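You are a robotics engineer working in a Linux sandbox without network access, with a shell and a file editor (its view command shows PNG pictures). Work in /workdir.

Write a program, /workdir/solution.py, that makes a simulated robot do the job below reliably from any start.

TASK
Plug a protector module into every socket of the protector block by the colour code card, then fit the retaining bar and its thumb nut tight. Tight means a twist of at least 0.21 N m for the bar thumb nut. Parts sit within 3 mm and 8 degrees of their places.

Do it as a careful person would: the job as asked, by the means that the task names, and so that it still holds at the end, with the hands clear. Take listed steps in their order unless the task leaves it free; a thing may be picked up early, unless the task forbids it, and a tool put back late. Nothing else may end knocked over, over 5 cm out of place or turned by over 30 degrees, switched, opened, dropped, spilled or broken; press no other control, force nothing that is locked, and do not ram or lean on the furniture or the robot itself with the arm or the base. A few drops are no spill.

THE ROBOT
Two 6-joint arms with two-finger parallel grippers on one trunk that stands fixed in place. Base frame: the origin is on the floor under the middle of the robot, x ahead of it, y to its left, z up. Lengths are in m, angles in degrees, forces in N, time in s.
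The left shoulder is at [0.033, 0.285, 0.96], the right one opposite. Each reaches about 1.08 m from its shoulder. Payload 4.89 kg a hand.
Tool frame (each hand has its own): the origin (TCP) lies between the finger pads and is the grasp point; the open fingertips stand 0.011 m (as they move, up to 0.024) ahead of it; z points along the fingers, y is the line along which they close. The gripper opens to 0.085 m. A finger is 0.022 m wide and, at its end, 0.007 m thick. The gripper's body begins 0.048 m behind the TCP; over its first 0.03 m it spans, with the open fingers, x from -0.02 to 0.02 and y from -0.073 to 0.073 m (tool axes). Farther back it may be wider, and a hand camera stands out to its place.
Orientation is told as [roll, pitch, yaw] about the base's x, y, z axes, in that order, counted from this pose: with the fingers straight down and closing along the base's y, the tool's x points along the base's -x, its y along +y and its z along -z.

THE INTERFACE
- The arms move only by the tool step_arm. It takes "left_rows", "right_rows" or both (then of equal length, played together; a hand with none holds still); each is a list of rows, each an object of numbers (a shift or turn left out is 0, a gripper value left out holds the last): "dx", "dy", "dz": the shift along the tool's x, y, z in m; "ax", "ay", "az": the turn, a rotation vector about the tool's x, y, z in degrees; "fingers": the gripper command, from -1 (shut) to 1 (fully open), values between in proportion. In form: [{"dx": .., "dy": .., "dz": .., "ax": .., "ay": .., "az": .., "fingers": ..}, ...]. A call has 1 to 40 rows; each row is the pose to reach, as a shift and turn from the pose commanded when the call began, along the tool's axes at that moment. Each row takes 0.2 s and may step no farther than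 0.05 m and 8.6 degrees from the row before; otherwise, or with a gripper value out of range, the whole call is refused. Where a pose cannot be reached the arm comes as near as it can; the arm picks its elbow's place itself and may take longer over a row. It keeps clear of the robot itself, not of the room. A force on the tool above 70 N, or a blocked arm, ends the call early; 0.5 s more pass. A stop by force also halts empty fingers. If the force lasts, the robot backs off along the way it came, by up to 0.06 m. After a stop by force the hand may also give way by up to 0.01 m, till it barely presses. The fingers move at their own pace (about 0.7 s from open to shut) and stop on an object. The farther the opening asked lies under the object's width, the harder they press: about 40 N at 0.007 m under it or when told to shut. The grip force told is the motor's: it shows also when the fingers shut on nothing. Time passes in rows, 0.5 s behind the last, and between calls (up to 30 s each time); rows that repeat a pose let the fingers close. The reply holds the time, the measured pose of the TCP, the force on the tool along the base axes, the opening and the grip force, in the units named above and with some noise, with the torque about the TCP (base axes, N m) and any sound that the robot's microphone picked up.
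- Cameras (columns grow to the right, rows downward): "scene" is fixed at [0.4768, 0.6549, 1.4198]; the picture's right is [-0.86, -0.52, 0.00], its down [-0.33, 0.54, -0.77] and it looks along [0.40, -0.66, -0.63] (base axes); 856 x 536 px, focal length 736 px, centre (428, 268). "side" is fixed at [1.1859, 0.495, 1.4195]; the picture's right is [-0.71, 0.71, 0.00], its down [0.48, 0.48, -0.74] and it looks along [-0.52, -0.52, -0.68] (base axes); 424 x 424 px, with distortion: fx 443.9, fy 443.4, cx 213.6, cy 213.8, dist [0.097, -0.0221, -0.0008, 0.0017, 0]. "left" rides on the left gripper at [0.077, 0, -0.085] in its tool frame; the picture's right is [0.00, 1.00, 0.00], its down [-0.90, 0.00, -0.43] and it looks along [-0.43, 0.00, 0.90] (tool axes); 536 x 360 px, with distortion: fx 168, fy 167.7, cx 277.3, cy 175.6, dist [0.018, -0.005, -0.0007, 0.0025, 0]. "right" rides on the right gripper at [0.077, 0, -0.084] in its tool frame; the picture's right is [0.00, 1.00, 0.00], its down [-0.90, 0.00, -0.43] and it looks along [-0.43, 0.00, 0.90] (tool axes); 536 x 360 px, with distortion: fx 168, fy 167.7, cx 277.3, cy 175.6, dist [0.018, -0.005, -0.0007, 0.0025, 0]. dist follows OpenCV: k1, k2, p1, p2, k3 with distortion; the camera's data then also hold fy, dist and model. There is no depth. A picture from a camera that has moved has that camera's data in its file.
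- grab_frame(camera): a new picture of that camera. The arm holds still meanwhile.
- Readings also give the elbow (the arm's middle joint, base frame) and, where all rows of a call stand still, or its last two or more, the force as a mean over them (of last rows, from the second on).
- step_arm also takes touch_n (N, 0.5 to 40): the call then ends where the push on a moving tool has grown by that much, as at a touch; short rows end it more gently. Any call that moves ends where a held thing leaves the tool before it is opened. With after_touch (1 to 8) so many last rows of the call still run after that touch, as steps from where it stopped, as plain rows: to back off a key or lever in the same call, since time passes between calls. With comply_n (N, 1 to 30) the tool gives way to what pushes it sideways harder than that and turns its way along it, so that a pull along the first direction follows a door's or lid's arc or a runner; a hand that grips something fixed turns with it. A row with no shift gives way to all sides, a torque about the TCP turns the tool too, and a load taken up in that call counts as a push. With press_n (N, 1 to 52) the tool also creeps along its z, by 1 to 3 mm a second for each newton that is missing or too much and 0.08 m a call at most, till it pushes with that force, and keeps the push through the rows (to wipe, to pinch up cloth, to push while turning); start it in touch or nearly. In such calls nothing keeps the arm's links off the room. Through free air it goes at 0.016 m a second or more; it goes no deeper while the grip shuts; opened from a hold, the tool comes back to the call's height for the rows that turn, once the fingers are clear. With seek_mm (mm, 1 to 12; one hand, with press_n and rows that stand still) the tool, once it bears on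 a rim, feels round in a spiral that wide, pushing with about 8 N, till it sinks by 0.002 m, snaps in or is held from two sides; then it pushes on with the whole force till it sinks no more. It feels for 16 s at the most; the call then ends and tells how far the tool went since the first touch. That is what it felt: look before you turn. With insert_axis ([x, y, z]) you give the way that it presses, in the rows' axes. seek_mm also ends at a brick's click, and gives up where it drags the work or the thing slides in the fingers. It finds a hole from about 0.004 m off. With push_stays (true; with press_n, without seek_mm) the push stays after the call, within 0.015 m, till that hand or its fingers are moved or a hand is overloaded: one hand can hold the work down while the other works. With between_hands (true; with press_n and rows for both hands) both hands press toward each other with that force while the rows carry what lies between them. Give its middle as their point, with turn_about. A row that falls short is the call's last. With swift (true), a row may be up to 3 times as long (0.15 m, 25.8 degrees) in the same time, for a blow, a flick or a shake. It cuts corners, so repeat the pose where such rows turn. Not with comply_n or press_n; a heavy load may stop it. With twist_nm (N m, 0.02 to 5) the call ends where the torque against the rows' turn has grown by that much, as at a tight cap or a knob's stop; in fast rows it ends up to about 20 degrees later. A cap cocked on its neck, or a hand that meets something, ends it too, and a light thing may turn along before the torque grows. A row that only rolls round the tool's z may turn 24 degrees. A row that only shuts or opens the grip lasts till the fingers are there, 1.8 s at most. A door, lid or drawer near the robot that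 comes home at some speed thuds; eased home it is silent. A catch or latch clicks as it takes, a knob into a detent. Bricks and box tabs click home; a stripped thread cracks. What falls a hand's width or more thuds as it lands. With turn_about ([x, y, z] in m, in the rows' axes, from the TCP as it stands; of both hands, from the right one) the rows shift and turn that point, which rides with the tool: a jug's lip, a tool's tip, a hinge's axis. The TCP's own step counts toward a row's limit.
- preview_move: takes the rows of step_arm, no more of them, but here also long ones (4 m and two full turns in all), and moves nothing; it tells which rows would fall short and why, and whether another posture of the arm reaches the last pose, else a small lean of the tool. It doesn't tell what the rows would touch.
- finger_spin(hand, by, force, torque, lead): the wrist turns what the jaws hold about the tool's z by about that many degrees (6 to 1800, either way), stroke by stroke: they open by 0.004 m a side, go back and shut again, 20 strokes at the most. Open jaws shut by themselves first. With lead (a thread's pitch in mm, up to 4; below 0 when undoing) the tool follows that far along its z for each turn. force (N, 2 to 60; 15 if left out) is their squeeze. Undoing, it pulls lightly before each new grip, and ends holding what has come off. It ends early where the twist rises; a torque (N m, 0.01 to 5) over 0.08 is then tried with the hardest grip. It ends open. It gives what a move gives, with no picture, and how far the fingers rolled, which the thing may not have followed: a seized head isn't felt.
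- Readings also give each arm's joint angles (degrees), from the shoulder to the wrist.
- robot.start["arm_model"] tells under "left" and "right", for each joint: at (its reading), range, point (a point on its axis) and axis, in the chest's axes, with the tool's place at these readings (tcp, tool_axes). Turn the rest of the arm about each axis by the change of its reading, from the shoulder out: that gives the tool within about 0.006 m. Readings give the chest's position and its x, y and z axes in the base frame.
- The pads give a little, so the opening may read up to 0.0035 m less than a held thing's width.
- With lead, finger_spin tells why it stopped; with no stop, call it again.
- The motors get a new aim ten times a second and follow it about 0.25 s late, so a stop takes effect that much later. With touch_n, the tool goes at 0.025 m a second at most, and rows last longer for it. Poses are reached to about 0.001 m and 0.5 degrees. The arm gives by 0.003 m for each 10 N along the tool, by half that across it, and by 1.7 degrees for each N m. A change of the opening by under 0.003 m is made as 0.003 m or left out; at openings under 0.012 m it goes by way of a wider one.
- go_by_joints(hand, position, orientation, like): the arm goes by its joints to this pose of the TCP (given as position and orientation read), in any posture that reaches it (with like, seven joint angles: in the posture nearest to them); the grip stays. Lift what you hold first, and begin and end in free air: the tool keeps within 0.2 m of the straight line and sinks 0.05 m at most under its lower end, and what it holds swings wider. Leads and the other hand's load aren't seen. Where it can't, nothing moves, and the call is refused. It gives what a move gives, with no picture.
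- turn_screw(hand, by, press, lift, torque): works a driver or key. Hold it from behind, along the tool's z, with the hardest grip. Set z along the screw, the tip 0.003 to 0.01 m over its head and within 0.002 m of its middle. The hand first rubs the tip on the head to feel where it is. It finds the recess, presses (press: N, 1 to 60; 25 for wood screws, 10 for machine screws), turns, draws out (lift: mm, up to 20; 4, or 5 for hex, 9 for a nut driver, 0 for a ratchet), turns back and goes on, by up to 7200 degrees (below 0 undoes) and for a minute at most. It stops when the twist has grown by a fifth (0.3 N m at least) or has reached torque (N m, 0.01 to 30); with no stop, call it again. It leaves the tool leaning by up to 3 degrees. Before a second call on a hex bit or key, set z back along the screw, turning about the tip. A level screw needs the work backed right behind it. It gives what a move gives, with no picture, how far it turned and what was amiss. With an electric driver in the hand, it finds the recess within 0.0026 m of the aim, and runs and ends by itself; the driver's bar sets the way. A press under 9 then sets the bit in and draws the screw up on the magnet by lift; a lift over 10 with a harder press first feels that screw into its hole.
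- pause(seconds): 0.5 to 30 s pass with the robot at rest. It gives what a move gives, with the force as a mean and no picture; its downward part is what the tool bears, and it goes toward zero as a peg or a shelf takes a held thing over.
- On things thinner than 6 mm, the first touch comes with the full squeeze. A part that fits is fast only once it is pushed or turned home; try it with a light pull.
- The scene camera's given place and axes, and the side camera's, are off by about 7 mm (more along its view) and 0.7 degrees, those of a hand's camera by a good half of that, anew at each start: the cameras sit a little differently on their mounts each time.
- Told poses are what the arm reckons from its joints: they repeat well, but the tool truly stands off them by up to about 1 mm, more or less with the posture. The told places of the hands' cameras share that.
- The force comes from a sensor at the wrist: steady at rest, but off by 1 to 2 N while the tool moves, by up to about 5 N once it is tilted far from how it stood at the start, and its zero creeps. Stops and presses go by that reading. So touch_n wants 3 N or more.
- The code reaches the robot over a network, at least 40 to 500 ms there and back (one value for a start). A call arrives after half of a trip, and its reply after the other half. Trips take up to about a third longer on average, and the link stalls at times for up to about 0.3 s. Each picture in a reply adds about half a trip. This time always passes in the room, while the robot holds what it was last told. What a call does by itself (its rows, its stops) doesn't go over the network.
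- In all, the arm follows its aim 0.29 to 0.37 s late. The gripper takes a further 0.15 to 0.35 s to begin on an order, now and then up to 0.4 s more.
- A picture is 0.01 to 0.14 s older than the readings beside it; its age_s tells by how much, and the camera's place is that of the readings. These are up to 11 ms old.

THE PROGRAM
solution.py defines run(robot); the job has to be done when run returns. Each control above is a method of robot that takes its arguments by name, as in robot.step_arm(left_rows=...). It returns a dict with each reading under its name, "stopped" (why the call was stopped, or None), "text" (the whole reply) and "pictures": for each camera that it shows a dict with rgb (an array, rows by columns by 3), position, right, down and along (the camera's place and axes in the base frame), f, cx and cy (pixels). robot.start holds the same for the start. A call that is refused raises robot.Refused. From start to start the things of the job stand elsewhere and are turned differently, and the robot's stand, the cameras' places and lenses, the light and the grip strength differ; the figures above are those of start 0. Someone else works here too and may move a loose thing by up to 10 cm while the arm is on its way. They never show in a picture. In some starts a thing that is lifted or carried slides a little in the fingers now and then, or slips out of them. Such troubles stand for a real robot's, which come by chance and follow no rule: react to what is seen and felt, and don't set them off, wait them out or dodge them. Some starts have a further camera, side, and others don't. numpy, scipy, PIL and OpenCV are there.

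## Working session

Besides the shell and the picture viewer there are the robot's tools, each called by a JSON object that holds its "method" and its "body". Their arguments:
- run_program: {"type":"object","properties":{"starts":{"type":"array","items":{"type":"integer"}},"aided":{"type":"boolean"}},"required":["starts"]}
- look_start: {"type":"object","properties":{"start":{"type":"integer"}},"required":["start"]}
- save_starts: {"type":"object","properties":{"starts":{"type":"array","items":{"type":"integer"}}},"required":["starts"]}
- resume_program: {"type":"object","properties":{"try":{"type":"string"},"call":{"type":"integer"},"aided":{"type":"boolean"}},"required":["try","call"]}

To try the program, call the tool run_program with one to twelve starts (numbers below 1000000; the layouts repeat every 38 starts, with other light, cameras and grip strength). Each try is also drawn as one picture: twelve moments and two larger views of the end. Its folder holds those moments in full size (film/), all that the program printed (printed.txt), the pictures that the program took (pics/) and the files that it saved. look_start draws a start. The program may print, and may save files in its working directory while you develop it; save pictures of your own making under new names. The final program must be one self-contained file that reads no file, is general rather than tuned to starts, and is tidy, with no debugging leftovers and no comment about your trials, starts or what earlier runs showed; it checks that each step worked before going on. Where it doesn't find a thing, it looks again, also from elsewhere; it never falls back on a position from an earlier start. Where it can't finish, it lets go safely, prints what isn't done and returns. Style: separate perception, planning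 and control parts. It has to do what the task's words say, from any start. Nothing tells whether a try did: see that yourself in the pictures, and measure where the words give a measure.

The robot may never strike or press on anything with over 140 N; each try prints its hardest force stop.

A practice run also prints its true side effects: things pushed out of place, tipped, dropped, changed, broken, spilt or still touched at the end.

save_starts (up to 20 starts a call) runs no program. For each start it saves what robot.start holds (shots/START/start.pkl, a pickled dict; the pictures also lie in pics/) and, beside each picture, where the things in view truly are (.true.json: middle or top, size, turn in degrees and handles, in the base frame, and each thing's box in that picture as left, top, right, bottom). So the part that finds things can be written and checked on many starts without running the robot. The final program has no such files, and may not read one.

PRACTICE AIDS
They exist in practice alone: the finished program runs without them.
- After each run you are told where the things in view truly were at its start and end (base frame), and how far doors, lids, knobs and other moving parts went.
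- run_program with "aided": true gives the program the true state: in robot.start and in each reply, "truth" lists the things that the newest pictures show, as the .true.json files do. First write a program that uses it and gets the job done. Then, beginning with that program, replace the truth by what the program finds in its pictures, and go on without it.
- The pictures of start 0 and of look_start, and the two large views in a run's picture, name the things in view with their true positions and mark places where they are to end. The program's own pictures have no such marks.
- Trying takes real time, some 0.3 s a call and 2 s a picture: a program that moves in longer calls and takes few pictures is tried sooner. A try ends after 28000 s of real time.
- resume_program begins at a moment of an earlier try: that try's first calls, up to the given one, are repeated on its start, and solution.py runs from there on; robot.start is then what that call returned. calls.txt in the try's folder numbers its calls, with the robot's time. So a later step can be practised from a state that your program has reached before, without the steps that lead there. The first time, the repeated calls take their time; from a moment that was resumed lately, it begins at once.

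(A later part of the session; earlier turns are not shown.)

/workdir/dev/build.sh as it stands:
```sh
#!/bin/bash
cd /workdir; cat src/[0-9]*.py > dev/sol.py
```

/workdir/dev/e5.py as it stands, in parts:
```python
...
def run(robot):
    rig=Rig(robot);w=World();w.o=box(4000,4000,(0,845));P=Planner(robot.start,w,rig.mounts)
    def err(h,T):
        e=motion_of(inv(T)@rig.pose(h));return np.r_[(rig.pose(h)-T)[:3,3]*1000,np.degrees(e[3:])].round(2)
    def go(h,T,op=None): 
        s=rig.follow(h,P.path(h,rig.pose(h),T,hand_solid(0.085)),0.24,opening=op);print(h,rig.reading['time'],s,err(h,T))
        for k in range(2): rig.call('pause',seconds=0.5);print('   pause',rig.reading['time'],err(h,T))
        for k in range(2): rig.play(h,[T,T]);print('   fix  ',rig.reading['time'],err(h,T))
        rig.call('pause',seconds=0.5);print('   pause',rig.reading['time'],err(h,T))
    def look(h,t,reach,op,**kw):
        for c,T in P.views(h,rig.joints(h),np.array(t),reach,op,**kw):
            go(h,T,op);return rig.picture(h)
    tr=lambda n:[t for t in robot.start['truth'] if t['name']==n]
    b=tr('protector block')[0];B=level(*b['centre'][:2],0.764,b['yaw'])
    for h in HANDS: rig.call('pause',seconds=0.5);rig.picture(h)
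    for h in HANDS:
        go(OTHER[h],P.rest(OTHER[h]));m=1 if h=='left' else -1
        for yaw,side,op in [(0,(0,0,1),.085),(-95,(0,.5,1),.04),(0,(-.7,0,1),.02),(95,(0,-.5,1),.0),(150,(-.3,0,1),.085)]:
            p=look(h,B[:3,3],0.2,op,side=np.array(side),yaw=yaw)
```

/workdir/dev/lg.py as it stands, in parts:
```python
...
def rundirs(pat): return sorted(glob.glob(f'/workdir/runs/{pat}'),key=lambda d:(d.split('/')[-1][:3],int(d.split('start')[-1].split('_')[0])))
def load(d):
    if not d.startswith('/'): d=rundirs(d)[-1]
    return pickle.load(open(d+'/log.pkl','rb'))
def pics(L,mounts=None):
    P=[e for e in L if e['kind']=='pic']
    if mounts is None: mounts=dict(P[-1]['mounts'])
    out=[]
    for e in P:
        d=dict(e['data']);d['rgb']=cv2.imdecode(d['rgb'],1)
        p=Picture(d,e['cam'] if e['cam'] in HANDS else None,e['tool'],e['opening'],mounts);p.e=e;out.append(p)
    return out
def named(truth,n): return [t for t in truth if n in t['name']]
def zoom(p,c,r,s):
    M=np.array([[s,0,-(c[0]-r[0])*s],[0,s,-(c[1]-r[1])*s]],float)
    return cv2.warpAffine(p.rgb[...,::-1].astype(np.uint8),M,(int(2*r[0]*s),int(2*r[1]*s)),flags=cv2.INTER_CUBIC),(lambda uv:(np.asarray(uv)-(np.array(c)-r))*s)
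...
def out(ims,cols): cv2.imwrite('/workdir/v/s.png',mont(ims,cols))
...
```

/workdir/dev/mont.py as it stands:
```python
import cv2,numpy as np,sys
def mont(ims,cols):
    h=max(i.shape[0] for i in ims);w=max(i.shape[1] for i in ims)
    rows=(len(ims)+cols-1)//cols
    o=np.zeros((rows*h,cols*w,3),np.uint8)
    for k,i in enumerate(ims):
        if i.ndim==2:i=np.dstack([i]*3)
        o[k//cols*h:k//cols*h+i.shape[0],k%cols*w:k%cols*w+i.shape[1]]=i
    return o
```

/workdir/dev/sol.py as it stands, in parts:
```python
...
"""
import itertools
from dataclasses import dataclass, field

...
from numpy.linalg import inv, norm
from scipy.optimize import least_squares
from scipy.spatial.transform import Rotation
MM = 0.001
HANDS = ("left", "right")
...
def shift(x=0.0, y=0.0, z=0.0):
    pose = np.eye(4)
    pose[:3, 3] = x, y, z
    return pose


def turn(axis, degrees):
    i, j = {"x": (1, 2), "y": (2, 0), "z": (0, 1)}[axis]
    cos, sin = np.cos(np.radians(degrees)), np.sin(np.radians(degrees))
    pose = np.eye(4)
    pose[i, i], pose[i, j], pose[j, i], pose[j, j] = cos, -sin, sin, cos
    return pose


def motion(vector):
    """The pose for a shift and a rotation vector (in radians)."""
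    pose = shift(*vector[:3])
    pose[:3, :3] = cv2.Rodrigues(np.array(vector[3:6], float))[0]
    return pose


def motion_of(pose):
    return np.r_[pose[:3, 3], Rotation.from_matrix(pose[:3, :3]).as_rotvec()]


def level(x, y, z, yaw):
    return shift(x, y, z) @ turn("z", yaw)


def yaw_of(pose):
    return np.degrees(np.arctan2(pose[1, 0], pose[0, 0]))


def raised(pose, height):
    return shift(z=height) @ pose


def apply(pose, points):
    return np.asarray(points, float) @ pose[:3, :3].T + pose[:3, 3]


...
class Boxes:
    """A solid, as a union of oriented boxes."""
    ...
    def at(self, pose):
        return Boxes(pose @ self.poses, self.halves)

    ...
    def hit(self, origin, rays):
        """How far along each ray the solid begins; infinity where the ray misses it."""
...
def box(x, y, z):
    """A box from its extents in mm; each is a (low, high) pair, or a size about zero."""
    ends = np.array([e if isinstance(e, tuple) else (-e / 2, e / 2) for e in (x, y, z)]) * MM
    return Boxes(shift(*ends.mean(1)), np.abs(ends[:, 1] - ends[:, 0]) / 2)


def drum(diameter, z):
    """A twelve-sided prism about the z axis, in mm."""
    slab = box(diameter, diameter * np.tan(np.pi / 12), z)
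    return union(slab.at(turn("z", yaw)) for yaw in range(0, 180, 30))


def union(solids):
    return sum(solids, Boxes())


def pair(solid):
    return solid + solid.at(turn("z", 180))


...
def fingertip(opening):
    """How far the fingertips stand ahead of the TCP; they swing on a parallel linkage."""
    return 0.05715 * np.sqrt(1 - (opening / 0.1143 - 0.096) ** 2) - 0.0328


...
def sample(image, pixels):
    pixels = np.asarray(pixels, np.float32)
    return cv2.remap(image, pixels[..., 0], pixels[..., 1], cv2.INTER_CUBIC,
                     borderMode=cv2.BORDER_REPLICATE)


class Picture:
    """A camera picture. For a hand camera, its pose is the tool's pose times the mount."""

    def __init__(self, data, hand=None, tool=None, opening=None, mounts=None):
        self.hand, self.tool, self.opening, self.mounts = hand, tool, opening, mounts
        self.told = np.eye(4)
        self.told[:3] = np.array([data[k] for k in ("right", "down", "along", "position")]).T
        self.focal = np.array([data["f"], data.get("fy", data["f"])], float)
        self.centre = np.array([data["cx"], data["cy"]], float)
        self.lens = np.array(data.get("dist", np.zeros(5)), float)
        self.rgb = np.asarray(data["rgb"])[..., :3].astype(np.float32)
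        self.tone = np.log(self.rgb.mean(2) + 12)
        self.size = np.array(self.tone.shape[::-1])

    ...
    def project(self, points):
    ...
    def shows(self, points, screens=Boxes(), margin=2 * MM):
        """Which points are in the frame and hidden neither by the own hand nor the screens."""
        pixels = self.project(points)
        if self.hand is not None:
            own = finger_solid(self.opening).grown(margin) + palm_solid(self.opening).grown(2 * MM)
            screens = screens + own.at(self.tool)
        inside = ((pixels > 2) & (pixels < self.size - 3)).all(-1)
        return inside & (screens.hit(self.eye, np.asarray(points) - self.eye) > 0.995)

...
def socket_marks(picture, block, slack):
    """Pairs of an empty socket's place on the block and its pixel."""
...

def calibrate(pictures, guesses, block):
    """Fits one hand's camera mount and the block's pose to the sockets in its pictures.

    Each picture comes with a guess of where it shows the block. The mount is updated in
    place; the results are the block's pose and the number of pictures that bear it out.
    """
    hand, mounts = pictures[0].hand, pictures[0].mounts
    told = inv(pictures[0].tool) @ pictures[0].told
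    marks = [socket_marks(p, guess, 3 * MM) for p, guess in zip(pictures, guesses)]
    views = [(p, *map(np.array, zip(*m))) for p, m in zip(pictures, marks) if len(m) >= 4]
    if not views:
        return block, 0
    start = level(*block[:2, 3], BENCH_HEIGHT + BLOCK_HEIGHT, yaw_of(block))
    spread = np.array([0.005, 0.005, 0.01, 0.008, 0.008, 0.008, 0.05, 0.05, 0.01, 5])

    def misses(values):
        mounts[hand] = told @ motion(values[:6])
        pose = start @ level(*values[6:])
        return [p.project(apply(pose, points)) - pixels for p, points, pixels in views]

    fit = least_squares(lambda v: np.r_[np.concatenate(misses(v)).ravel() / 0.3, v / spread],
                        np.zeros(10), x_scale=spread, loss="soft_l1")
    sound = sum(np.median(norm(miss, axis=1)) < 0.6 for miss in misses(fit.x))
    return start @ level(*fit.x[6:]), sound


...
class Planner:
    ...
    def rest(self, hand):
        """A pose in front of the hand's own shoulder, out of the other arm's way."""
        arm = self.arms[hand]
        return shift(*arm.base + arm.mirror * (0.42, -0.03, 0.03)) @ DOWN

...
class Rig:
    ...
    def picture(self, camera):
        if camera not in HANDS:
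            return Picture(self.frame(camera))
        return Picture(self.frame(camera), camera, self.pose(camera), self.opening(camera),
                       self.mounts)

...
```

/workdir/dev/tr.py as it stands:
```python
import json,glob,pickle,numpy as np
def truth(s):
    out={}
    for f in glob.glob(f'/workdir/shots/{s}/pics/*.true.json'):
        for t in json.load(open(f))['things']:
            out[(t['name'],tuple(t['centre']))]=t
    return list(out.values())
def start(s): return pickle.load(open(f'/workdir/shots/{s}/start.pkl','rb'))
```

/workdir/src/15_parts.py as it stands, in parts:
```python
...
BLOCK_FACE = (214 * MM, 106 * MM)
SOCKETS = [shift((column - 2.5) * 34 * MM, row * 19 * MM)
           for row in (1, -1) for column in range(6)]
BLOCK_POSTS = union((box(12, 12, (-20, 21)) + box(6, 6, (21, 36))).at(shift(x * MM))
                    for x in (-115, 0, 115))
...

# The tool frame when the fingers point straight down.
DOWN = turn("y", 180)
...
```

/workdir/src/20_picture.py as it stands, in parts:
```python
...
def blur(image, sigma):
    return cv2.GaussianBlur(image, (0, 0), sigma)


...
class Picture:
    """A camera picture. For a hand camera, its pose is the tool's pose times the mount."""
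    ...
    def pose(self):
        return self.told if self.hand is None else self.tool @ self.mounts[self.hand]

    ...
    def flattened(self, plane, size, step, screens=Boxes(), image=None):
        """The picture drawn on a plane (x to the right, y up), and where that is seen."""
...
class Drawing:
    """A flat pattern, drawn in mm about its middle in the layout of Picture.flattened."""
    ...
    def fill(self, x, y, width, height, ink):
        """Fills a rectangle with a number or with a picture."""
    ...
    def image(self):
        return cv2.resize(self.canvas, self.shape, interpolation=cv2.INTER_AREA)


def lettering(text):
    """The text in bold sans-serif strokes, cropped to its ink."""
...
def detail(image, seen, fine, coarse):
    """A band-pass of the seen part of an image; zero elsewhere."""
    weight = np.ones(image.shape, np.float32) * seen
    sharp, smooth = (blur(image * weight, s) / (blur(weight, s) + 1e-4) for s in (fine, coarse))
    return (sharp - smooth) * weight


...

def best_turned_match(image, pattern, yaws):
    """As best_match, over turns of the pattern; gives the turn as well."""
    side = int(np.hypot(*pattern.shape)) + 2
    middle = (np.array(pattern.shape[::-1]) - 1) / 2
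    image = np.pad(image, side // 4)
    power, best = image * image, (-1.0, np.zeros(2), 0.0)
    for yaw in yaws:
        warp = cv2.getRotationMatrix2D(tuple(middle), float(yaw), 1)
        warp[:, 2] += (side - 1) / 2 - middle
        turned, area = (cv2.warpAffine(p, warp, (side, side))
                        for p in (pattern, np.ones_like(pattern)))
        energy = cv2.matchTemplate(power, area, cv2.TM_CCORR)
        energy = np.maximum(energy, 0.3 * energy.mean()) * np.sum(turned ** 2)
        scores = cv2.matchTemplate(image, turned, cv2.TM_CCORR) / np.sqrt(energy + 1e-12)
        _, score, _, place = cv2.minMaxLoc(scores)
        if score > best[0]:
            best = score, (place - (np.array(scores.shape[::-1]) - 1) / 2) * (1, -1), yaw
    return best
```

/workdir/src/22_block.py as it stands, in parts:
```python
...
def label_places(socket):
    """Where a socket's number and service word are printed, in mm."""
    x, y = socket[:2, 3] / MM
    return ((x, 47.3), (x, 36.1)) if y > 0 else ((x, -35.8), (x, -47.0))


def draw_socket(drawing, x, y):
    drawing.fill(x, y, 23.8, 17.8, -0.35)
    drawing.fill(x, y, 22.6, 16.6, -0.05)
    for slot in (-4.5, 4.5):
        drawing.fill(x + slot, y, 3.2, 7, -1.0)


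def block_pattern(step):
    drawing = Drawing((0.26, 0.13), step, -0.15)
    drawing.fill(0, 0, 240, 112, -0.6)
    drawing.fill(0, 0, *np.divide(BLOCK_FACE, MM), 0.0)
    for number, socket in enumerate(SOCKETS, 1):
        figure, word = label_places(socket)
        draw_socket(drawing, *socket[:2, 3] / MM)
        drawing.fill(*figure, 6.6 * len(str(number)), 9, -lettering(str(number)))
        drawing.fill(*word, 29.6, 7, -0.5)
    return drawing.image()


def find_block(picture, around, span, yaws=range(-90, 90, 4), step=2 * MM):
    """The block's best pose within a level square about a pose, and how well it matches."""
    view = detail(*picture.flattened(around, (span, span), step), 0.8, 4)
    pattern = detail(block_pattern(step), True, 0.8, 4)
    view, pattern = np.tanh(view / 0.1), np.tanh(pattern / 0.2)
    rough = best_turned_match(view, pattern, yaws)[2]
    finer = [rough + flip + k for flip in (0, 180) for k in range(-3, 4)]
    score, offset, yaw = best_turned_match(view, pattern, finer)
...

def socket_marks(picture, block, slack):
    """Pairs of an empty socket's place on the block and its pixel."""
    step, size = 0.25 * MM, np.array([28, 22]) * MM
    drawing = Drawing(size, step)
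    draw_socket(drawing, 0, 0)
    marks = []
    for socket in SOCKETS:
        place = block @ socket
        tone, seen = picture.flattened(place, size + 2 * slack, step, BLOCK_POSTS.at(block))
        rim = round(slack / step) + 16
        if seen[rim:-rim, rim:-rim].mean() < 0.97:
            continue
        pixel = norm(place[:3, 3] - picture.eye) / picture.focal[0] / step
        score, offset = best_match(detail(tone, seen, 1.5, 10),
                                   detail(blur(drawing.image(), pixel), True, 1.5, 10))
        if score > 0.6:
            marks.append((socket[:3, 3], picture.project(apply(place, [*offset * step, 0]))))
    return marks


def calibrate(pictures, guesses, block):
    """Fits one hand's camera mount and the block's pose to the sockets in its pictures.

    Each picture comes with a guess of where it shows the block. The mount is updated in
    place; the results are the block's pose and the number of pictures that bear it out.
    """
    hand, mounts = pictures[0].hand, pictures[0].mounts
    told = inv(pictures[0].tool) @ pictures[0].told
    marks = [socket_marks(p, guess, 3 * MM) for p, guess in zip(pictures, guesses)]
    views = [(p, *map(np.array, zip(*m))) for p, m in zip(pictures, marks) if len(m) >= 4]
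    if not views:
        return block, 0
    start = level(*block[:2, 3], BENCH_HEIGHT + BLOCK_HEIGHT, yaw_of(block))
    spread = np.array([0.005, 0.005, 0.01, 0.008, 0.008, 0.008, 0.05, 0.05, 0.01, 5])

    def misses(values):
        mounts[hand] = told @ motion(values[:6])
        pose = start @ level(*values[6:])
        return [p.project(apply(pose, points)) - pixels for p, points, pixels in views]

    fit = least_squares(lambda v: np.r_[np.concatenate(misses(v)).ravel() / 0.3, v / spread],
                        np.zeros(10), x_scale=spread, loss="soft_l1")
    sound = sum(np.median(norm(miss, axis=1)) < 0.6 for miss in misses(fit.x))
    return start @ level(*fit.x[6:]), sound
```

```bash
cd /workdir/src; python3 - <<'E'
s=open('15_parts.py').read()
a=s.index('BLOCK_POSTS =');b=s.index('# The tool frame when')
s=s[:a]+'''POSTS = [shift(x * MM) for x in (-116, 0, 116)]
BLOCK_POSTS = union((box(11, 11, (-20, 21)) + box(5, 5, (21, top))).at(post)
                    for post, top in zip(POSTS, (32, 36, 32)))
BLOCK = box(250, 120, (-24, -20)) + box(214, 106, (-20, 0)) + BLOCK_POSTS

# Card: the origin is on the bench under the middle of its leaning face.
CARD_FACE = shift(z=51 * MM) @ turn("x", 55)
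CARD_SIZE = (220 * MM, 120 * MM)
CARD = box(220, 120, (-3, 0)).at(CARD_FACE) + box(220, (0, 36), (0, 48))

# Module: the origin is between the pins, under the body; z points to the handle.
MODULE_CASE = box(20, 16, (0, 20)) + box(18, 7, (20, 38))
MODULE_PINS = pair(box((3.4, 5.6), 4, (-9, 0)))
MODULE = MODULE_CASE + MODULE_PINS
ON_FACE = shift(z=8 * MM) @ turn("x", -90) @ shift(z=-19 * MM)
ON_EDGE = raised(ON_FACE, 2 * MM) @ turn("z", 90)

# Holder: the origin is the middle of its top face.
HOLDER_HEIGHT = 20 * MM
HOLDER = box(170, 124, (-20, 0))
POCKETS = [shift((column - 1.5) * 42 * MM, row * 42 * MM, -6 * MM)
           for row in (1, 0, -1) for column in range(4)]

# Bar: the origin is the middle of its underside. It waits on a wooden rest.
BAR = box(250, 28, (0, 6))
BAR_TOP = shift(z=6 * MM)
REST_HEIGHT = 10 * MM
REST = pair(box((68, 86), 40, (-10, 4))) + box(150, 14, (-10, 0))

# Thumb nut: the origin is the middle of its foot.
NUT = drum(14, (0, 14)) + drum(26.6, (14, 25))
NUT_TOP = shift(z=25 * MM)

'''+s[b:]
open('15_parts.py','w').write(s)

s=open('20_picture.py').read()
a=s.index('def best_turned_match')
s=s[:a]+'''def texture(image, seen=True, faint=0.04):
    """Dark-and-light detail and edge directions, each levelled so that lighting hardly counts."""
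    smooth = blur(image, 0.8)
    slope_y, slope_x = np.gradient(detail(smooth, seen, 0.3, 3))
    power = slope_x ** 2 + slope_y ** 2 + (faint / 2) ** 2
    layers = [np.tanh(detail(image, seen, 0.8, 4) / (3 * faint)),
              (slope_x ** 2 - slope_y ** 2) / power, 2 * slope_x * slope_y / power]
    return np.dstack([layer * seen for layer in layers]).astype(np.float32)


def search(view, pattern, yaws, count=1):
    """Finds a pattern in a texture; the best (score, offset in pixels, turn) at distinct spots."""
    side = int(np.hypot(*pattern.shape)) // 2 * 2 + 3
    middle = (np.array(pattern.shape[::-1]) - 1) / 2
    padded = np.pad(view, ((side // 2,) * 2,) * 2 + ((0, 0),))
    scores = []
    for yaw in yaws:
        warp = cv2.getRotationMatrix2D(tuple(middle), float(yaw), 1)
        warp[:, 2] += side // 2 - middle
        turned = texture(cv2.warpAffine(pattern, warp, (side, side),
                                        borderMode=cv2.BORDER_REPLICATE), faint=0.1)
        scores.append(cv2.matchTemplate(padded, turned, cv2.TM_CCORR) / np.sum(turned ** 2))
    best, turns, found = np.max(scores, 0), np.argmax(scores, 0), []
    for _ in range(count):
        _, score, _, spot = cv2.minMaxLoc(best)
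        offset = (spot - (np.array(best.shape[::-1]) - 1) / 2) * (1, -1)
        found.append((score, offset, yaws[turns[spot[::-1]]]))
        cv2.circle(best, spot, 8, -1, -1)
    return found


def find_flat(pictures, pattern, around, span, yaws, step, count=1):
    """The best (score, pose) of a flat pattern within a square of the plane about a pose."""
    flats = [picture.flattened(around, (span, span), step) for picture in pictures]
    cover = np.maximum(sum(seen for _, seen in flats), 1).astype(np.float32)
    view = sum(texture(*flat) for flat in flats) / cover[..., None]
    return [(score, around @ level(*offset * step, 0, yaw))
            for score, offset, yaw in search(view, pattern(step), yaws, count)]


'''
open('20_picture.py','w').write(s)

s=open('22_block.py').read()
a=s.index('def block_pattern');b=s.index('def socket_marks')
s=s[:a]+'''def block_pattern(step):
    drawing = Drawing((0.23, 0.122), step, -1.0)
    drawing.fill(0, 0, *np.divide(BLOCK_FACE, MM), 0.0)
    for number, socket in enumerate(SOCKETS, 1):
        figure, word = label_places(socket)
        draw_socket(drawing, *socket[:2, 3] / MM)
        drawing.fill(*figure, 6.6 * len(str(number)), 9, -lettering(str(number)))
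        drawing.fill(*word, 29.6, 7, -0.35)
    return drawing.image()


def find_block(picture, around, span, yaws=range(-90, 90, 4), step=2.5 * MM):
    """The block's best pose within a level square about a pose, and how well it matches."""
    rough = find_flat([picture], block_pattern, around, span, yaws, step)[0][1]
    finer = [flip + k for flip in (0, 180) for k in range(-2, 3)]
    return find_flat([picture], block_pattern, rough, 0.3, finer, 1.25 * MM)[0]


'''+s[b:]
open('22_block.py','w').write(s)
E
cd ../dev; ./build.sh; cat > t.py <<'E'
from lg import *
import tr
def rep(p,B,sc,g):
    e=norm((g-B)[:2,3])*1000;y=yaw_of(inv(B)@g)
    return '%.2f%s'%(sc,' ' if e<22 and abs(y)<4 else 'f' if e<22 and abs(y)>176 else 'X')
for d in rundirs('00[78]*'):
    L=load(d);P=pics(L);b=named(L[0]['start']['truth'],'protector block')[0];B=level(*b['centre'][:2],0.764,b['yaw']);t=time.time()
    print(d[-11:],*[rep(p,B,*find_block(p,B@level(.01,.01,0,1),.4,range(-12,13,4))) for p in P[:14]],round(time.time()-t,1))
for s in range(0,38,2):
    S=tr.start(s);b=named(tr.truth(s),'protector block')[0];B=level(*b['centre'][:2],0.764,b['yaw']);t=time.time()
    print(s,*[c+' '+rep(None,B,*find_block(Picture(d),level(.75,0,.764,0),1.,step=3*MM)) for c,d in S['pictures'].items()],round(time.time()-t,1))
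E
python3 t.py
```

```text
/007_start1 1.04  0.79  0.92  0.81  0.83  0.29X 0.22  0.37X 0.23X 0.20X 0.38  0.19X 0.13X 0.25X 2.6
/007_start4 1.03  0.84  0.94  0.81  0.83  0.95  0.83  0.93  0.69  0.67  0.71X 0.30  0.04X 0.28  2.6
007_start19 1.00  0.82  0.99  0.81  0.85  0.90  0.77  0.91  0.61  0.63  0.35  0.11X 0.00X 0.20X 2.6
007_start20 1.06  0.90  1.02  0.90  0.86  0.93  0.70  0.96  0.73  0.76  0.29  0.10X 0.00X 0.19X 2.6
007_start21 0.96  0.85  0.88  0.87  0.83  0.35  0.35  0.33  0.32  0.31  0.33  0.22X 0.21X 0.28X 2.5
007_start27 0.99  0.90  0.88  0.89  0.86  0.94  0.68  0.96  0.64  0.83  0.12  0.07X 0.00X 0.07X 2.5
007_start30 0.90  0.88  0.91  0.84  0.80  0.94  0.74  0.84  0.76  0.70  0.25  0.21X 0.09X 0.06X 2.7
007_start36 1.07  0.76  1.01  0.87  0.93  0.91  0.73  0.98  0.87  0.87  0.67  0.66X 0.23  0.30  2.7
/008_start0 0.46  0.48  0.38  0.37X 0.44  0.35  0.34  0.97  0.78  0.92  0.63  0.78  2.3
/008_start1 0.58  0.50  1.04  0.60  0.89  0.70  0.82  0.49  0.41  0.63  0.42  0.53  2.3
/008_start4 0.62  0.71  0.96  0.68  0.83  0.69  0.71  0.95  0.78  1.01  0.71  0.84  2.2
0 scene 0.77  right 0.49  left 0.47  side 0.97  2.6
2 scene 1.01  right 0.75  left 0.67  side 0.99  2.6
4 scene 0.82  right 0.74  left 0.75  side 1.09  2.6
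6 scene 0.97  right 0.60  left 0.57  side 0.77  2.6
8 scene 0.84  right 0.60  left 0.53  side 0.78  2.6
10 scene 0.91  right 0.43  left 0.86  side 0.95  2.8
12 scene 0.49  right 0.64  left 0.75  side 1.05  2.8
14 scene 0.84  right 0.47  left 0.65  side 0.94  2.9
16 scene 0.60  right 0.66  left 0.72  side 0.97  2.7
18 scene 0.95  right 0.30  left 0.25f side 0.91  2.5
20 scene 0.66  right 0.25  left 0.58  side 1.05  2.5
22 scene 0.75X right 0.73  left 0.82  side 0.92  2.5
24 scene 0.56X right 0.47  left 0.33  side 1.10  2.4
26 scene 0.90  right 0.21X left 0.61  side 0.98  2.4
28 scene 0.87  right 0.52  left 0.72  side 1.09  2.4
30 scene 0.79  right 0.57  left 0.60  side 0.76  2.6
32 scene 0.87  right 0.57  left 0.77  side 1.04  2.5
34 scene 0.55X right 0.70  left 0.71  side 1.07  2.5
36 scene 0.86  right 0.71  left 0.69  side 0.92  2.5
```

```bash
cd /workdir/src; cat > 21_outline.py <<'E'
# ---- Fitting the outline of a model to the edges in pictures ----

# Weights of red, green and blue under which a surface stands out from its surroundings.
HUES = {"black": (-0.33, -0.33, -0.33), "blue": (-1.0, 0.0, 0.8), "red": (0.8, -0.5, -0.5),
        "green": (-0.9, 1.2, -0.5), "brass": (0.5, 0.35, -1.0), "any": (0.0, 0.0, 0.0)}


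def edge(start, end, outward, hue, spacing=2.5):
    """Rows of (point, direction, outward side, hue) along a straight edge, given in mm."""
    start, end = np.array(start, float), np.array(end, float)
    count = max(1, round(norm(end - start) / spacing))
    points = start + (end - start) * (np.arange(count)[:, None] + 0.7) / (count + 0.4)
    rest = [(end - start) / norm(end - start), outward, HUES[hue]]
    return np.concatenate([points[:, None] * MM, np.tile(rest, (count, 1, 1))], 1)


def polygon(corners, hue, spacing=2.5):
    """The edges of a level polygon, whose corners run anticlockwise."""
    corners = np.c_[corners, np.zeros(len(corners))]
    return np.concatenate([edge(a, b, np.cross(b - a, (0, 0, 1)) / norm(b - a), hue, spacing)
                           for a, b in zip(corners, np.roll(corners, -1, 0))])


def rectangle(width, height, hue, spacing=2.5):
    return polygon(np.array([(-1, -1), (1, -1), (1, 1), (-1, 1)]) * (width, height) / 2,
                   hue, spacing)


def circle(diameter, hue, count=12):
    around = np.linspace(0, 2 * np.pi, count, endpoint=False)
    radius = diameter / 2 / np.cos(np.pi / count)
    return polygon(radius * np.c_[np.cos(around), np.sin(around)], hue, diameter)


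def placed(edges, *poses):
    """The edges once at each of the poses."""
    return np.concatenate([np.concatenate([apply(pose, edges[:, :1]),
                                           edges[:, 1:3] @ pose[:3, :3].T, edges[:, 3:]], 1)
                           for pose in poses])


@functools.cache
def creases(solid):
    """Points along the edges of a solid's boxes, with the normals of both adjoining faces."""
    rows = []
    for pose, half in zip(solid.poses, solid.halves):
        for along, first, second in itertools.product(range(3), (-1, 1), (-1, 1)):
            run, a, b = np.roll(np.eye(3), -along, 0) * [[1], [first], [second]]
            line = edge((a + b - run) * half / MM, (a + b + run) * half / MM, a, "any")
            rows.append(placed(line, pose))
            rows[-1][:, 3] = pose[:3, :3] @ b
    return np.concatenate(rows)


def silhouette(solid, pose, eye, hue, whole=None):
    """The edges that bound a solid (or that part of a whole) as seen from a point."""
    eye, rows = apply(inv(pose), eye), creases(solid)
    facing = np.einsum("nk,nfk->nf", eye - rows[:, 0], rows[:, 2:])
    rows = rows[facing.prod(1) < 0]
    outward = np.cross(rows[:, 1], rows[:, 0] - eye)
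    side = np.sign(np.sum(outward * rows[:, 2:].sum(1), 1))
    rows[:, 2], rows[:, 3] = outward * (side / norm(outward, axis=1))[:, None], HUES[hue]
    free = np.isinf((whole or solid).hit(eye, rows[:, 0] + 0.6 * MM * rows[:, 2] - eye))
    return placed(rows[free], pose)


class Probe:
    """What a picture shows on short lines across the visible ones of some edges."""

    STEP = 0.5  # pixels between samples

    def __init__(self, picture, edges, reach, screens=Boxes(), margin=1.5 * MM):
        edges = edges[picture.shows(edges[:, 0] + 0.3 * MM * edges[:, 2], screens, margin)]
        self.picture, self.points, self.count = picture, edges[:, 0], len(edges)
        if not self.count:
            return
        self.pixels = picture.project(self.points)
        along, outward = (picture.project(self.points + 0.1 * MM * edges[:, k]) - self.pixels
                          for k in (1, 2))
        across = along[:, ::-1] * (1, -1) / (norm(along, axis=1, keepdims=True) + 1e-12)
        self.normals = across * np.sign(np.sum(across * outward, 1, keepdims=True))
        near = norm(self.points - picture.eye, axis=1).min()
        self.middle = int((1.5 * reach * picture.focal[0] / near + 5) / self.STEP)
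        offsets = np.arange(-self.middle, self.middle + 1)[:, None] * self.STEP
        colours = sample(picture.soft, self.pixels[:, None] + offsets * self.normals[:, None])
        slopes = -np.gradient(colours, self.STEP, axis=1)
        self.slope = np.where(edges[:, 3].any(1, keepdims=True),
                              np.einsum("ntc,nc->nt", slopes, edges[:, 3]),
                              np.abs(slopes).mean(2))
        faint = 1.2 + 0.035 * maximum_filter1d(colours.max(2), 11)
        self.strength = self.slope / np.hypot(maximum_filter1d(np.abs(self.slope), 11), faint)
        self.strength = np.maximum(self.strength, 0) ** 2

    def shifts(self, points):
        """How far other places of the points lie along the lines, in pixels."""
        return np.sum((self.picture.project(points) - self.pixels) * self.normals, -1)

    def support(self, shifts):
        """How much of an edge, from 0 to 1, each line shows at a shift."""
        index = np.clip(np.rint(shifts / self.STEP).astype(int) + self.middle, 0, 2 * self.middle)
        return self.strength[np.arange(self.count), index]

    def peaks(self, shifts):
        """The shifts of the nearest edges, and the trust in them."""
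        lines, index = np.arange(self.count), np.arange(1, 2 * self.middle)
        before, at, after = self.slope[:, :-2], self.slope[:, 1:-1], self.slope[:, 2:]
        away = (index - self.middle) * self.STEP - np.reshape(shifts, (-1, 1))
        trust = self.strength[:, 1:-1] * (at >= before) * (at > after) * np.exp(-away ** 2 / 5)
        best = trust.argmax(1)
        before, at, after = before[lines, best], at[lines, best], after[lines, best]
        fine = np.clip((after - before) / (2 * (2 * at - before - after) + 1e-9), -0.5, 0.5)
        return (best + 1 + fine - self.middle) * self.STEP, trust[lines, best]


def slack(reach, degrees, frame=np.eye(4)):
    """Freedom to shift in a frame's plane and to turn about its z axis, as small motions."""
    moves = [shift(x=reach), shift(y=reach), turn("z", degrees)][:3 if degrees else 2]
    return [(frame, motion_of(move)) for move in moves]


def level_slack(pose, reach, degrees):
    return slack(reach, degrees, shift(*pose[:3, 3]))


def fit(pictures, outline, pose, freedom, screens=Boxes(), margin=1.5 * MM):
    """Moves a pose within its freedom till outline(pose, picture) lies on the pictures' edges.

    Gives the pose, the share of the outline that is borne out, and the count of points seen.
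    """
    def moved(amounts):
        steps = [frame @ motion(amount * vector) @ inv(frame)
                 for amount, (frame, vector) in zip(amounts, freedom)]
        return functools.reduce(np.matmul, steps)

    amounts, units = np.zeros(len(freedom)), np.eye(len(freedom))
    reach = sum(norm(vector[:3]) / 2 + 0.04 * norm(vector[3:]) for _, vector in freedom)
    for coarse in (True, False, False):
        guess = moved(amounts) @ pose
        probes = [Probe(p, outline(guess, p), reach * coarse, screens, margin) for p in pictures]
        probes = [probe for probe in probes if probe.count]
        if sum(probe.count for probe in probes) < 6:
            return pose, 0.0, 0
        rates = [np.array([probe.shifts(apply(moved(unit / 20), probe.points)) * 20
                           for unit in units]) for probe in probes]
        step = np.zeros(len(freedom))
        if coarse:
            counts = np.clip(np.ceil(np.quantile(np.abs(np.hstack(rates)), 0.9, axis=1)), 1, 9)
            counts[3:] = 0
            grid = np.array(list(itertools.product(
                *(np.arange(-n, n + 1) / max(n, 1) for n in counts))))
            scores = np.hstack([probe.support(grid @ rate) for probe, rate in zip(probes, rates)])
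            step = grid[np.argmax(scores.mean(1) - 0.02 * np.sum(grid ** 2, 1))]
        peaks, trust = np.hstack([probe.peaks(step @ rate) for probe, rate in zip(probes, rates)])
        rate = np.hstack(rates)
        for _ in range(4):
            weighted = rate * trust / (0.25 + (peaks - step @ rate) ** 2)
            step = np.linalg.solve(weighted @ rate.T + 4 * units, weighted @ peaks - 4 * amounts)
        amounts += step
    support = np.hstack([probe.support(step @ rate) for probe, rate in zip(probes, rates)])
    return moved(amounts) @ pose, support.mean(), len(support)


E
python3 - <<'E'
s=open('10_geometry.py').read()
s=s.replace("import itertools\n","import functools\nimport itertools\n").replace("from scipy.optimize","from scipy.ndimage import maximum_filter1d\nfrom scipy.optimize")
open('10_geometry.py','w').write(s)
s=open('20_picture.py').read()
s=s.replace('''        self.rgb = np.asarray(data["rgb"])[..., :3].astype(np.float32)
''','''        self.rgb = balanced(np.asarray(data["rgb"])[..., :3].astype(np.float32))
        self.soft = blur(self.rgb, 0.7)
''')
s=s.replace('''class Picture:''','''def balanced(rgb):
    """Takes the colour cast out, judged by the bright and nearly grey pixels."""
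    colours = rgb[::4, ::4].reshape(-1, 3)
    pale = (colours.min(1) > np.maximum(0.7 * colours.max(1), 70)) & (colours.max(1) < 250)
    if pale.sum() < 100:
        return rgb
    return rgb / np.median(colours[pale] / colours[pale].mean(1, keepdims=True), 0)


class Picture:''')
s=s.replace('''        if self.hand is not None:
            own =''','''        if self.hand is not None and margin is not None:
            own =''')
s=s.replace('''        """Which points are in the frame and hidden neither by the own hand nor the screens."""''','''        """Which points are in the frame, not behind the screens and a margin off the own hand."""''')
open('20_picture.py','w').write(s)

s=open('22_block.py').read()
a=s.index('def calibrate')
s=s[:a]+'''FP=np.array([2.2,2.2,0.,0.,0.,0.])


def finger_outline(tool, picture):
    """The edges of the hand's own fingers that its camera sees best."""
    inner, tip = picture.opening / 2 / MM, fingertip(picture.opening) / MM
    edges = np.concatenate([
        edge((11-FP[0], inner + 1, tip), (11-FP[0], inner + 7, tip), (1, 0, 1), "black", 1),
        edge((11-FP[1], inner + 8.5, tip - 5.7), (11-FP[1], inner + 11.5, tip - 5.7), (1, 0, 1), "black", 1),
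        edge((-11, inner+FP[2], tip - 34), (-11, inner+FP[2], tip - 8), (0, -1, 0), "black"),
        edge((11, inner + 1.5, tip - 37.5+FP[3]), (11, inner + 6.5, tip - 37.5+FP[3]), (0, 0, 1), "black", 1),
        edge((8, inner + 13.3+FP[4], tip - 28), (8, inner + 13.3+FP[4], tip - 11), (0, 1, 0), "black")])
    return placed(edges, tool, tool @ np.diag([1, -1, 1, 1]))


def mount_from_fingers(pictures):
    """Shifts a hand's camera mount till its pictures show the fingers where they are."""
    hand, mounts = pictures[0].hand, pictures[0].mounts
    riding = [copy.copy(picture) for picture in pictures]
    for picture in riding:
        picture.tool = np.eye(4)
    freedom = [(mounts[hand], np.r_[reach * MM, 0, 0, 0]) for reach in np.diag([8, 8, 16])]
    fingers, score, _ = fit(riding, finger_outline, np.eye(4), freedom, margin=None)
    if score > 0.4:
        mounts[hand] = inv(fingers) @ mounts[hand]
    return score


def calibrate(pictures, told, block):
    """Fits one hand's camera mount and the block's pose to the fingers and sockets it shows.

    The mount is updated in place. Gives the block's pose and the pictures that bear it out.
    """
    hand, mounts = pictures[0].hand, pictures[0].mounts
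    guesses = [find_flat([p], block_pattern, block, 0.3, range(-4, 5), 1.25 * MM)[0][1]
               for p in pictures]
    marks = [socket_marks(p, guess, 2.5 * MM) for p, guess in zip(pictures, guesses)]
    views = [(p, *map(np.array, zip(*m))) for p, m in zip(pictures, marks) if len(m) >= 3]
    probes = [Probe(p, finger_outline(p.tool, p), 0, margin=None) for p in pictures]
    fingers = [(probe, *probe.peaks(0)) for probe in probes]
    spread = np.array([0.005, 0.005, 0.01, 0.008, 0.008, 0.008, 0.05, 0.05, 0.003, 5])

    def socket_misses(values):
        mounts[hand] = told @ motion(values[:6])
        pose = block @ level(*values[6:])
        return [p.project(apply(pose, points)) - pixels for p, points, pixels in views]

    def misses(values):
        return np.concatenate(
            [miss.ravel() / 0.6 for miss in socket_misses(values)] + [values / spread]
            + [(probe.shifts(probe.points) - peak) * trust / 0.3 for probe, peak, trust in fingers])

    start = np.r_[motion_of(inv(told) @ mounts[hand]), np.zeros(4)]
    values = least_squares(misses, start, x_scale=spread, loss="soft_l1").x
    sound = [view[0] for view, miss in zip(views, socket_misses(values))
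             if np.median(norm(miss, axis=1)) < 1.2]
    return block @ level(*values[6:]), sound


'''
open('22_block.py','w').write(s)
s=open('10_geometry.py').read()
s=s.replace("import functools\n","import copy\nimport functools\n")
open('10_geometry.py','w').write(s)
E
cd ../dev; ./build.sh; python3 --version; cat > tc.py <<'E'
from lg import *
import sol
if len(sys.argv)>1: sol.FP[:5]=eval(sys.argv[1])
R=[];M={}
for d in rundirs('00[78]*'):
    L=load(d);P=pics(L);b=named(L[0]['start']['truth'],'protector block')[0];B=level(*b['centre'][:2],0.764,b['yaw']);t=time.time()
    for h,Q in zip(HANDS,(P[:5],P[5:10]) if '007' in d else (P[2:7],P[7:12])):
        Q=[p for p in Q if p.opening>.015]
        told=Q[0].mounts[h].copy();sc=mount_from_fingers(Q);m1=motion_of(inv(told)@Q[0].mounts[h])*1000
        C,ok=calibrate(Q,told,B@level(.004,.003,0,1));m2=motion_of(inv(told)@Q[0].mounts[h])*1000
        res=[]
        for p in Q:
            pr=Probe(p,finger_outline(p.tool,p),0,margin=None);pk,tw=pr.peaks(0);g=np.tile(np.repeat(range(5),[6,3,10,5,7]),2)
            res.append([np.median(pk[(g==k)&(tw>.3)]) if ((g==k)&(tw>.3)).any() else np.nan for k in range(5)]);R.append((p.opening,*res[-1]))
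        print(d[-11:],h[0],'%.2f'%sc,m1[:3].round(1),m2.round(1),len(ok),((C-B)[:3,3]*1000).round(1),yaw_of(inv(B)@C).round(2),np.nanmedian(res,0))
    M[d.split('/')[-1]]=dict(P[0].mounts)
R=np.array(R)
for o in(.085,.04,.02):print(o,np.nanmedian(R[abs(R[:,0]-o)<.005],0))
pickle.dump(M,open('mounts.pkl','wb'))
E
python3 tc.py 2>&1 | grep -v -i warn
```

```text
Python 3.13.15
  print(d[-11:],h[0],'%.2f'%sc,m1[:3].round(1),m2.round(1),len(ok),((C-B)[:3,3]*1000).round(1),yaw_of(inv(B)@C).round(2),np.nanmedian(res,0))
/007_start1 l 0.59 [-0.2 -0.1 -0.4] [ 0.2 -0.  -0.4  1.1 -2.8 -0.7] 5 [-0.6 -0.  -0.8] -0.38 [-0.37 -1.57 -0.75  0.22 -0.65]
/007_start1 r 0.13 [ 0. -0.  0.] [ 0. -0. -0. -0. -0.  0.] 0 [ 3. -4.  0.] 1.0 [ 1.1   0.77  0.57   nan -1.6 ]
/007_start4 l 0.64 [-0.3 -0.7  0.6] [ 0.5 -0.7  0.7 -0.3 -3.9  4.8] 5 [-0.2 -0.7  0.7] 0.11 [-0.07  0.05 -0.54  0.03 -0.33]
/007_start4 r 0.55 [ 0.7 -0.2  1. ] [-0.   0.1  0.3  3.4  2.8 -7.5] 5 [-0.2 -0.3  0.5] -0.25 [-0.14 -1.75 -0.62  0.25 -0.45]
007_start19 l 0.69 [-0.1  0.1 -0.4] [-0.6  0.4 -0.5  2.9  3.  -2.7] 5 [-0.4 -0.5  0.5] -0.08 [-0.2  -1.33 -0.58  0.1  -0.29]
007_start19 r 0.60 [-0.  -0.2 -1. ] [ 0.4 -0.1 -1.1  0.3 -3.7 -1.6] 5 [ 0.4 -1.2 -0.8] 0.07 [-0.06 -1.47 -1.    0.08 -0.34]
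007_start20 l 0.66 [-0.7 -0.1 -0.1] [-1.2  0.1 -0.1  1.9  5.   0.2] 5 [-0.7 -1.  -0.1] 0.08 [-0.18 -0.96 -0.78  0.12 -0.49]
007_start20 r 0.63 [-0.2 -0.1 -1.2] [ 1.1  0.1 -1.2  2.3 -9.3  5.8] 4 [-0.1 -0.4 -0. ] 0.17 [-0.23 -1.09 -0.77  0.14 -0.39]
007_start21 l 0.63 [-0.6 -0.7 -0.3] [ 0.2 -0.7 -0.2 -0.9 -2.8  5.6] 5 [-0.4 -0.9  1.2] -0.33 [-0.35 -1.77 -0.73  0.12 -0.35]
007_start21 r 0.66 [ 0.1 -4.6  5. ] [ 0.1 -4.1  4.9  4.8 -0.5 -0.2] 5 [ 0.1 -0.3 -0.3] -0.29 [-0.13 -1.49 -0.65  0.06 -0.55]
007_start27 l 0.63 [-0.8 -0.3 -0.6] [ 0.4 -0.3 -0.6 -0.5 -5.3  7.5] 5 [-0.  -0.1  0.9] -0.13 [-0.25 -0.09 -0.68  0.12 -0.33]
007_start27 r 0.61 [ 0.2 -0.6 -0.1] [-0.1 -0.6 -0.1  0.4  1.7 -2.9] 5 [-0.2 -0.5  0.2] -0.06 [-0.15 -1.53 -0.75  0.04 -0.4 ]
007_start30 l 0.68 [ 0.  -0.2 -1.2] [ 0.1 -0.3 -1.  -1.3 -0.9 -0.6] 5 [-0.1 -0.5  0.3] -0.37 [-0.14 -1.4  -0.92  0.15 -0.32]
007_start30 r 0.68 [-0.1  0.  -0.3] [-0.8  0.5 -0.3  4.8  4.8 -1.9] 5 [ 0.7 -1.7 -0.3] -0.21 [-0.13 -0.49 -0.46  0.06 -0.31]
007_start36 l 0.70 [ 0.  -0.5 -0.5] [ 0.  -0.5 -0.4 -0.4 -0.1 -0.5] 5 [-0.6 -0.5 -0.2] 0.13 [-0.28 -2.08 -0.56  0.11 -0.31]
007_start36 r 0.69 [-0.1 -0.7  0.2] [-0.7 -0.6  0.3  0.9  4.5 -0.1] 5 [-0.3 -0.1  0.4] 0.34 [-0.22 -0.76 -0.69  0.14 -0.39]
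/008_start0 l 0.38 [0. 0. 0.] [ 0.  0.  0.  0.  0. -0.] 0 [ 3. -4.  0.] 1.0 [ 0.51 -0.39 -0.35 -0.39 -0.81]
/008_start0 r 0.61 [ 2.9 -2.2 -1.6] [ 3.1 -2.9 -1.2 -6.7 -3.8 -5.9] 4 [ 0.  -0.4  0.3] -0.28 [-0.18 -1.22 -0.76  0.26 -0.36]
/008_start1 l 0.63 [ 0.1 -2.7 -1. ] [ 0.7 -2.6 -0.8  0.7 -3.   5.2] 4 [-0.4 -0.  -0.6] -0.6 [-0.23 -1.79 -0.72  0.13 -0.42]
/008_start1 r 0.61 [ 2.8  0.2 -9.8] [ 3.1  0.3 -9.8 -0.2  0.7  7.6] 4 [ 0.5 -0.2  0.9] 0.03 [-0.17 -1.38 -0.5   0.13 -0.28]
/008_start4 l 0.66 [ 3.8 -0.3  2.4] [3.3 0.2 2.5 4.4 4.4 0.5] 4 [-0.1 -0.6  0.4] 0.01 [-0.09 -1.1  -0.35  0.08 -0.28]
/008_start4 r 0.69 [-3.1  1.4  1.4] [-2.9  1.3  1.6 -0.8 -1.4  1.2] 4 [ 0.2 -0.2  0.6] 0.0 [-0.1   0.16 -0.5   0.12 -0.28]
0.085 [ 0.09 -0.17 -1.29 -0.68  0.12 -0.37]
0.04 [ 0.04 -0.07 -0.4  -0.4   0.07 -0.38]
0.02 [ 0.02 -0.11  0.01 -0.37 -0.04 -0.23]
```

```bash
cd /workdir/dev; sed -i "s/dict(P\[-1\]\['mounts'\])/dict(P[0]['mounts'])/" lg.py; cat > t.py <<'E'
from lg import *
ims=[]
M=pickle.load(open('mounts.pkl','rb'))
def show(p,E,c,r,s,margin=None,screens=Boxes()):
    im,f=zoom(p,c,r,s);im=np.ascontiguousarray((255*(im/255.)**.6).astype(np.uint8))
    pr=Probe(p,E,0,screens,margin);pk,tw=pr.peaks(0)
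    for u,n,k,w in zip(pr.pixels,pr.normals,pk,tw):
        cv2.circle(im,tuple(np.round(f(u)).astype(int)),1,(0,0,255),-1)
        if w>.3:cv2.circle(im,tuple(np.round(f(u+n*k)).astype(int)),1,(0,255,0),-1)
    return im
for d,k in(('008_start0',2),('008_start1',2),('008_start1',6),('008_start0',7)):
    P=pics(load(d),M[d]);p=P[k];ims.append(show(p,finger_outline(p.tool,p),(p.centre[0],238),(100,45),8)); print(p.centre,p.focal,p.lens)
out(ims[:2],1)
E
python3 t.py
```

```text
[277.3 175.6] [168.  167.7] [ 0.02 -0.01 -0.    0.    0.  ]
[277.3 175.6] [168.  167.7] [ 0.02 -0.01 -0.    0.    0.  ]
[277.3 175.6] [168.  167.7] [ 0.02 -0.01 -0.    0.    0.  ]
[277.3 175.6] [168.  167.7] [ 0.02 -0.01 -0.    0.    0.  ]
```

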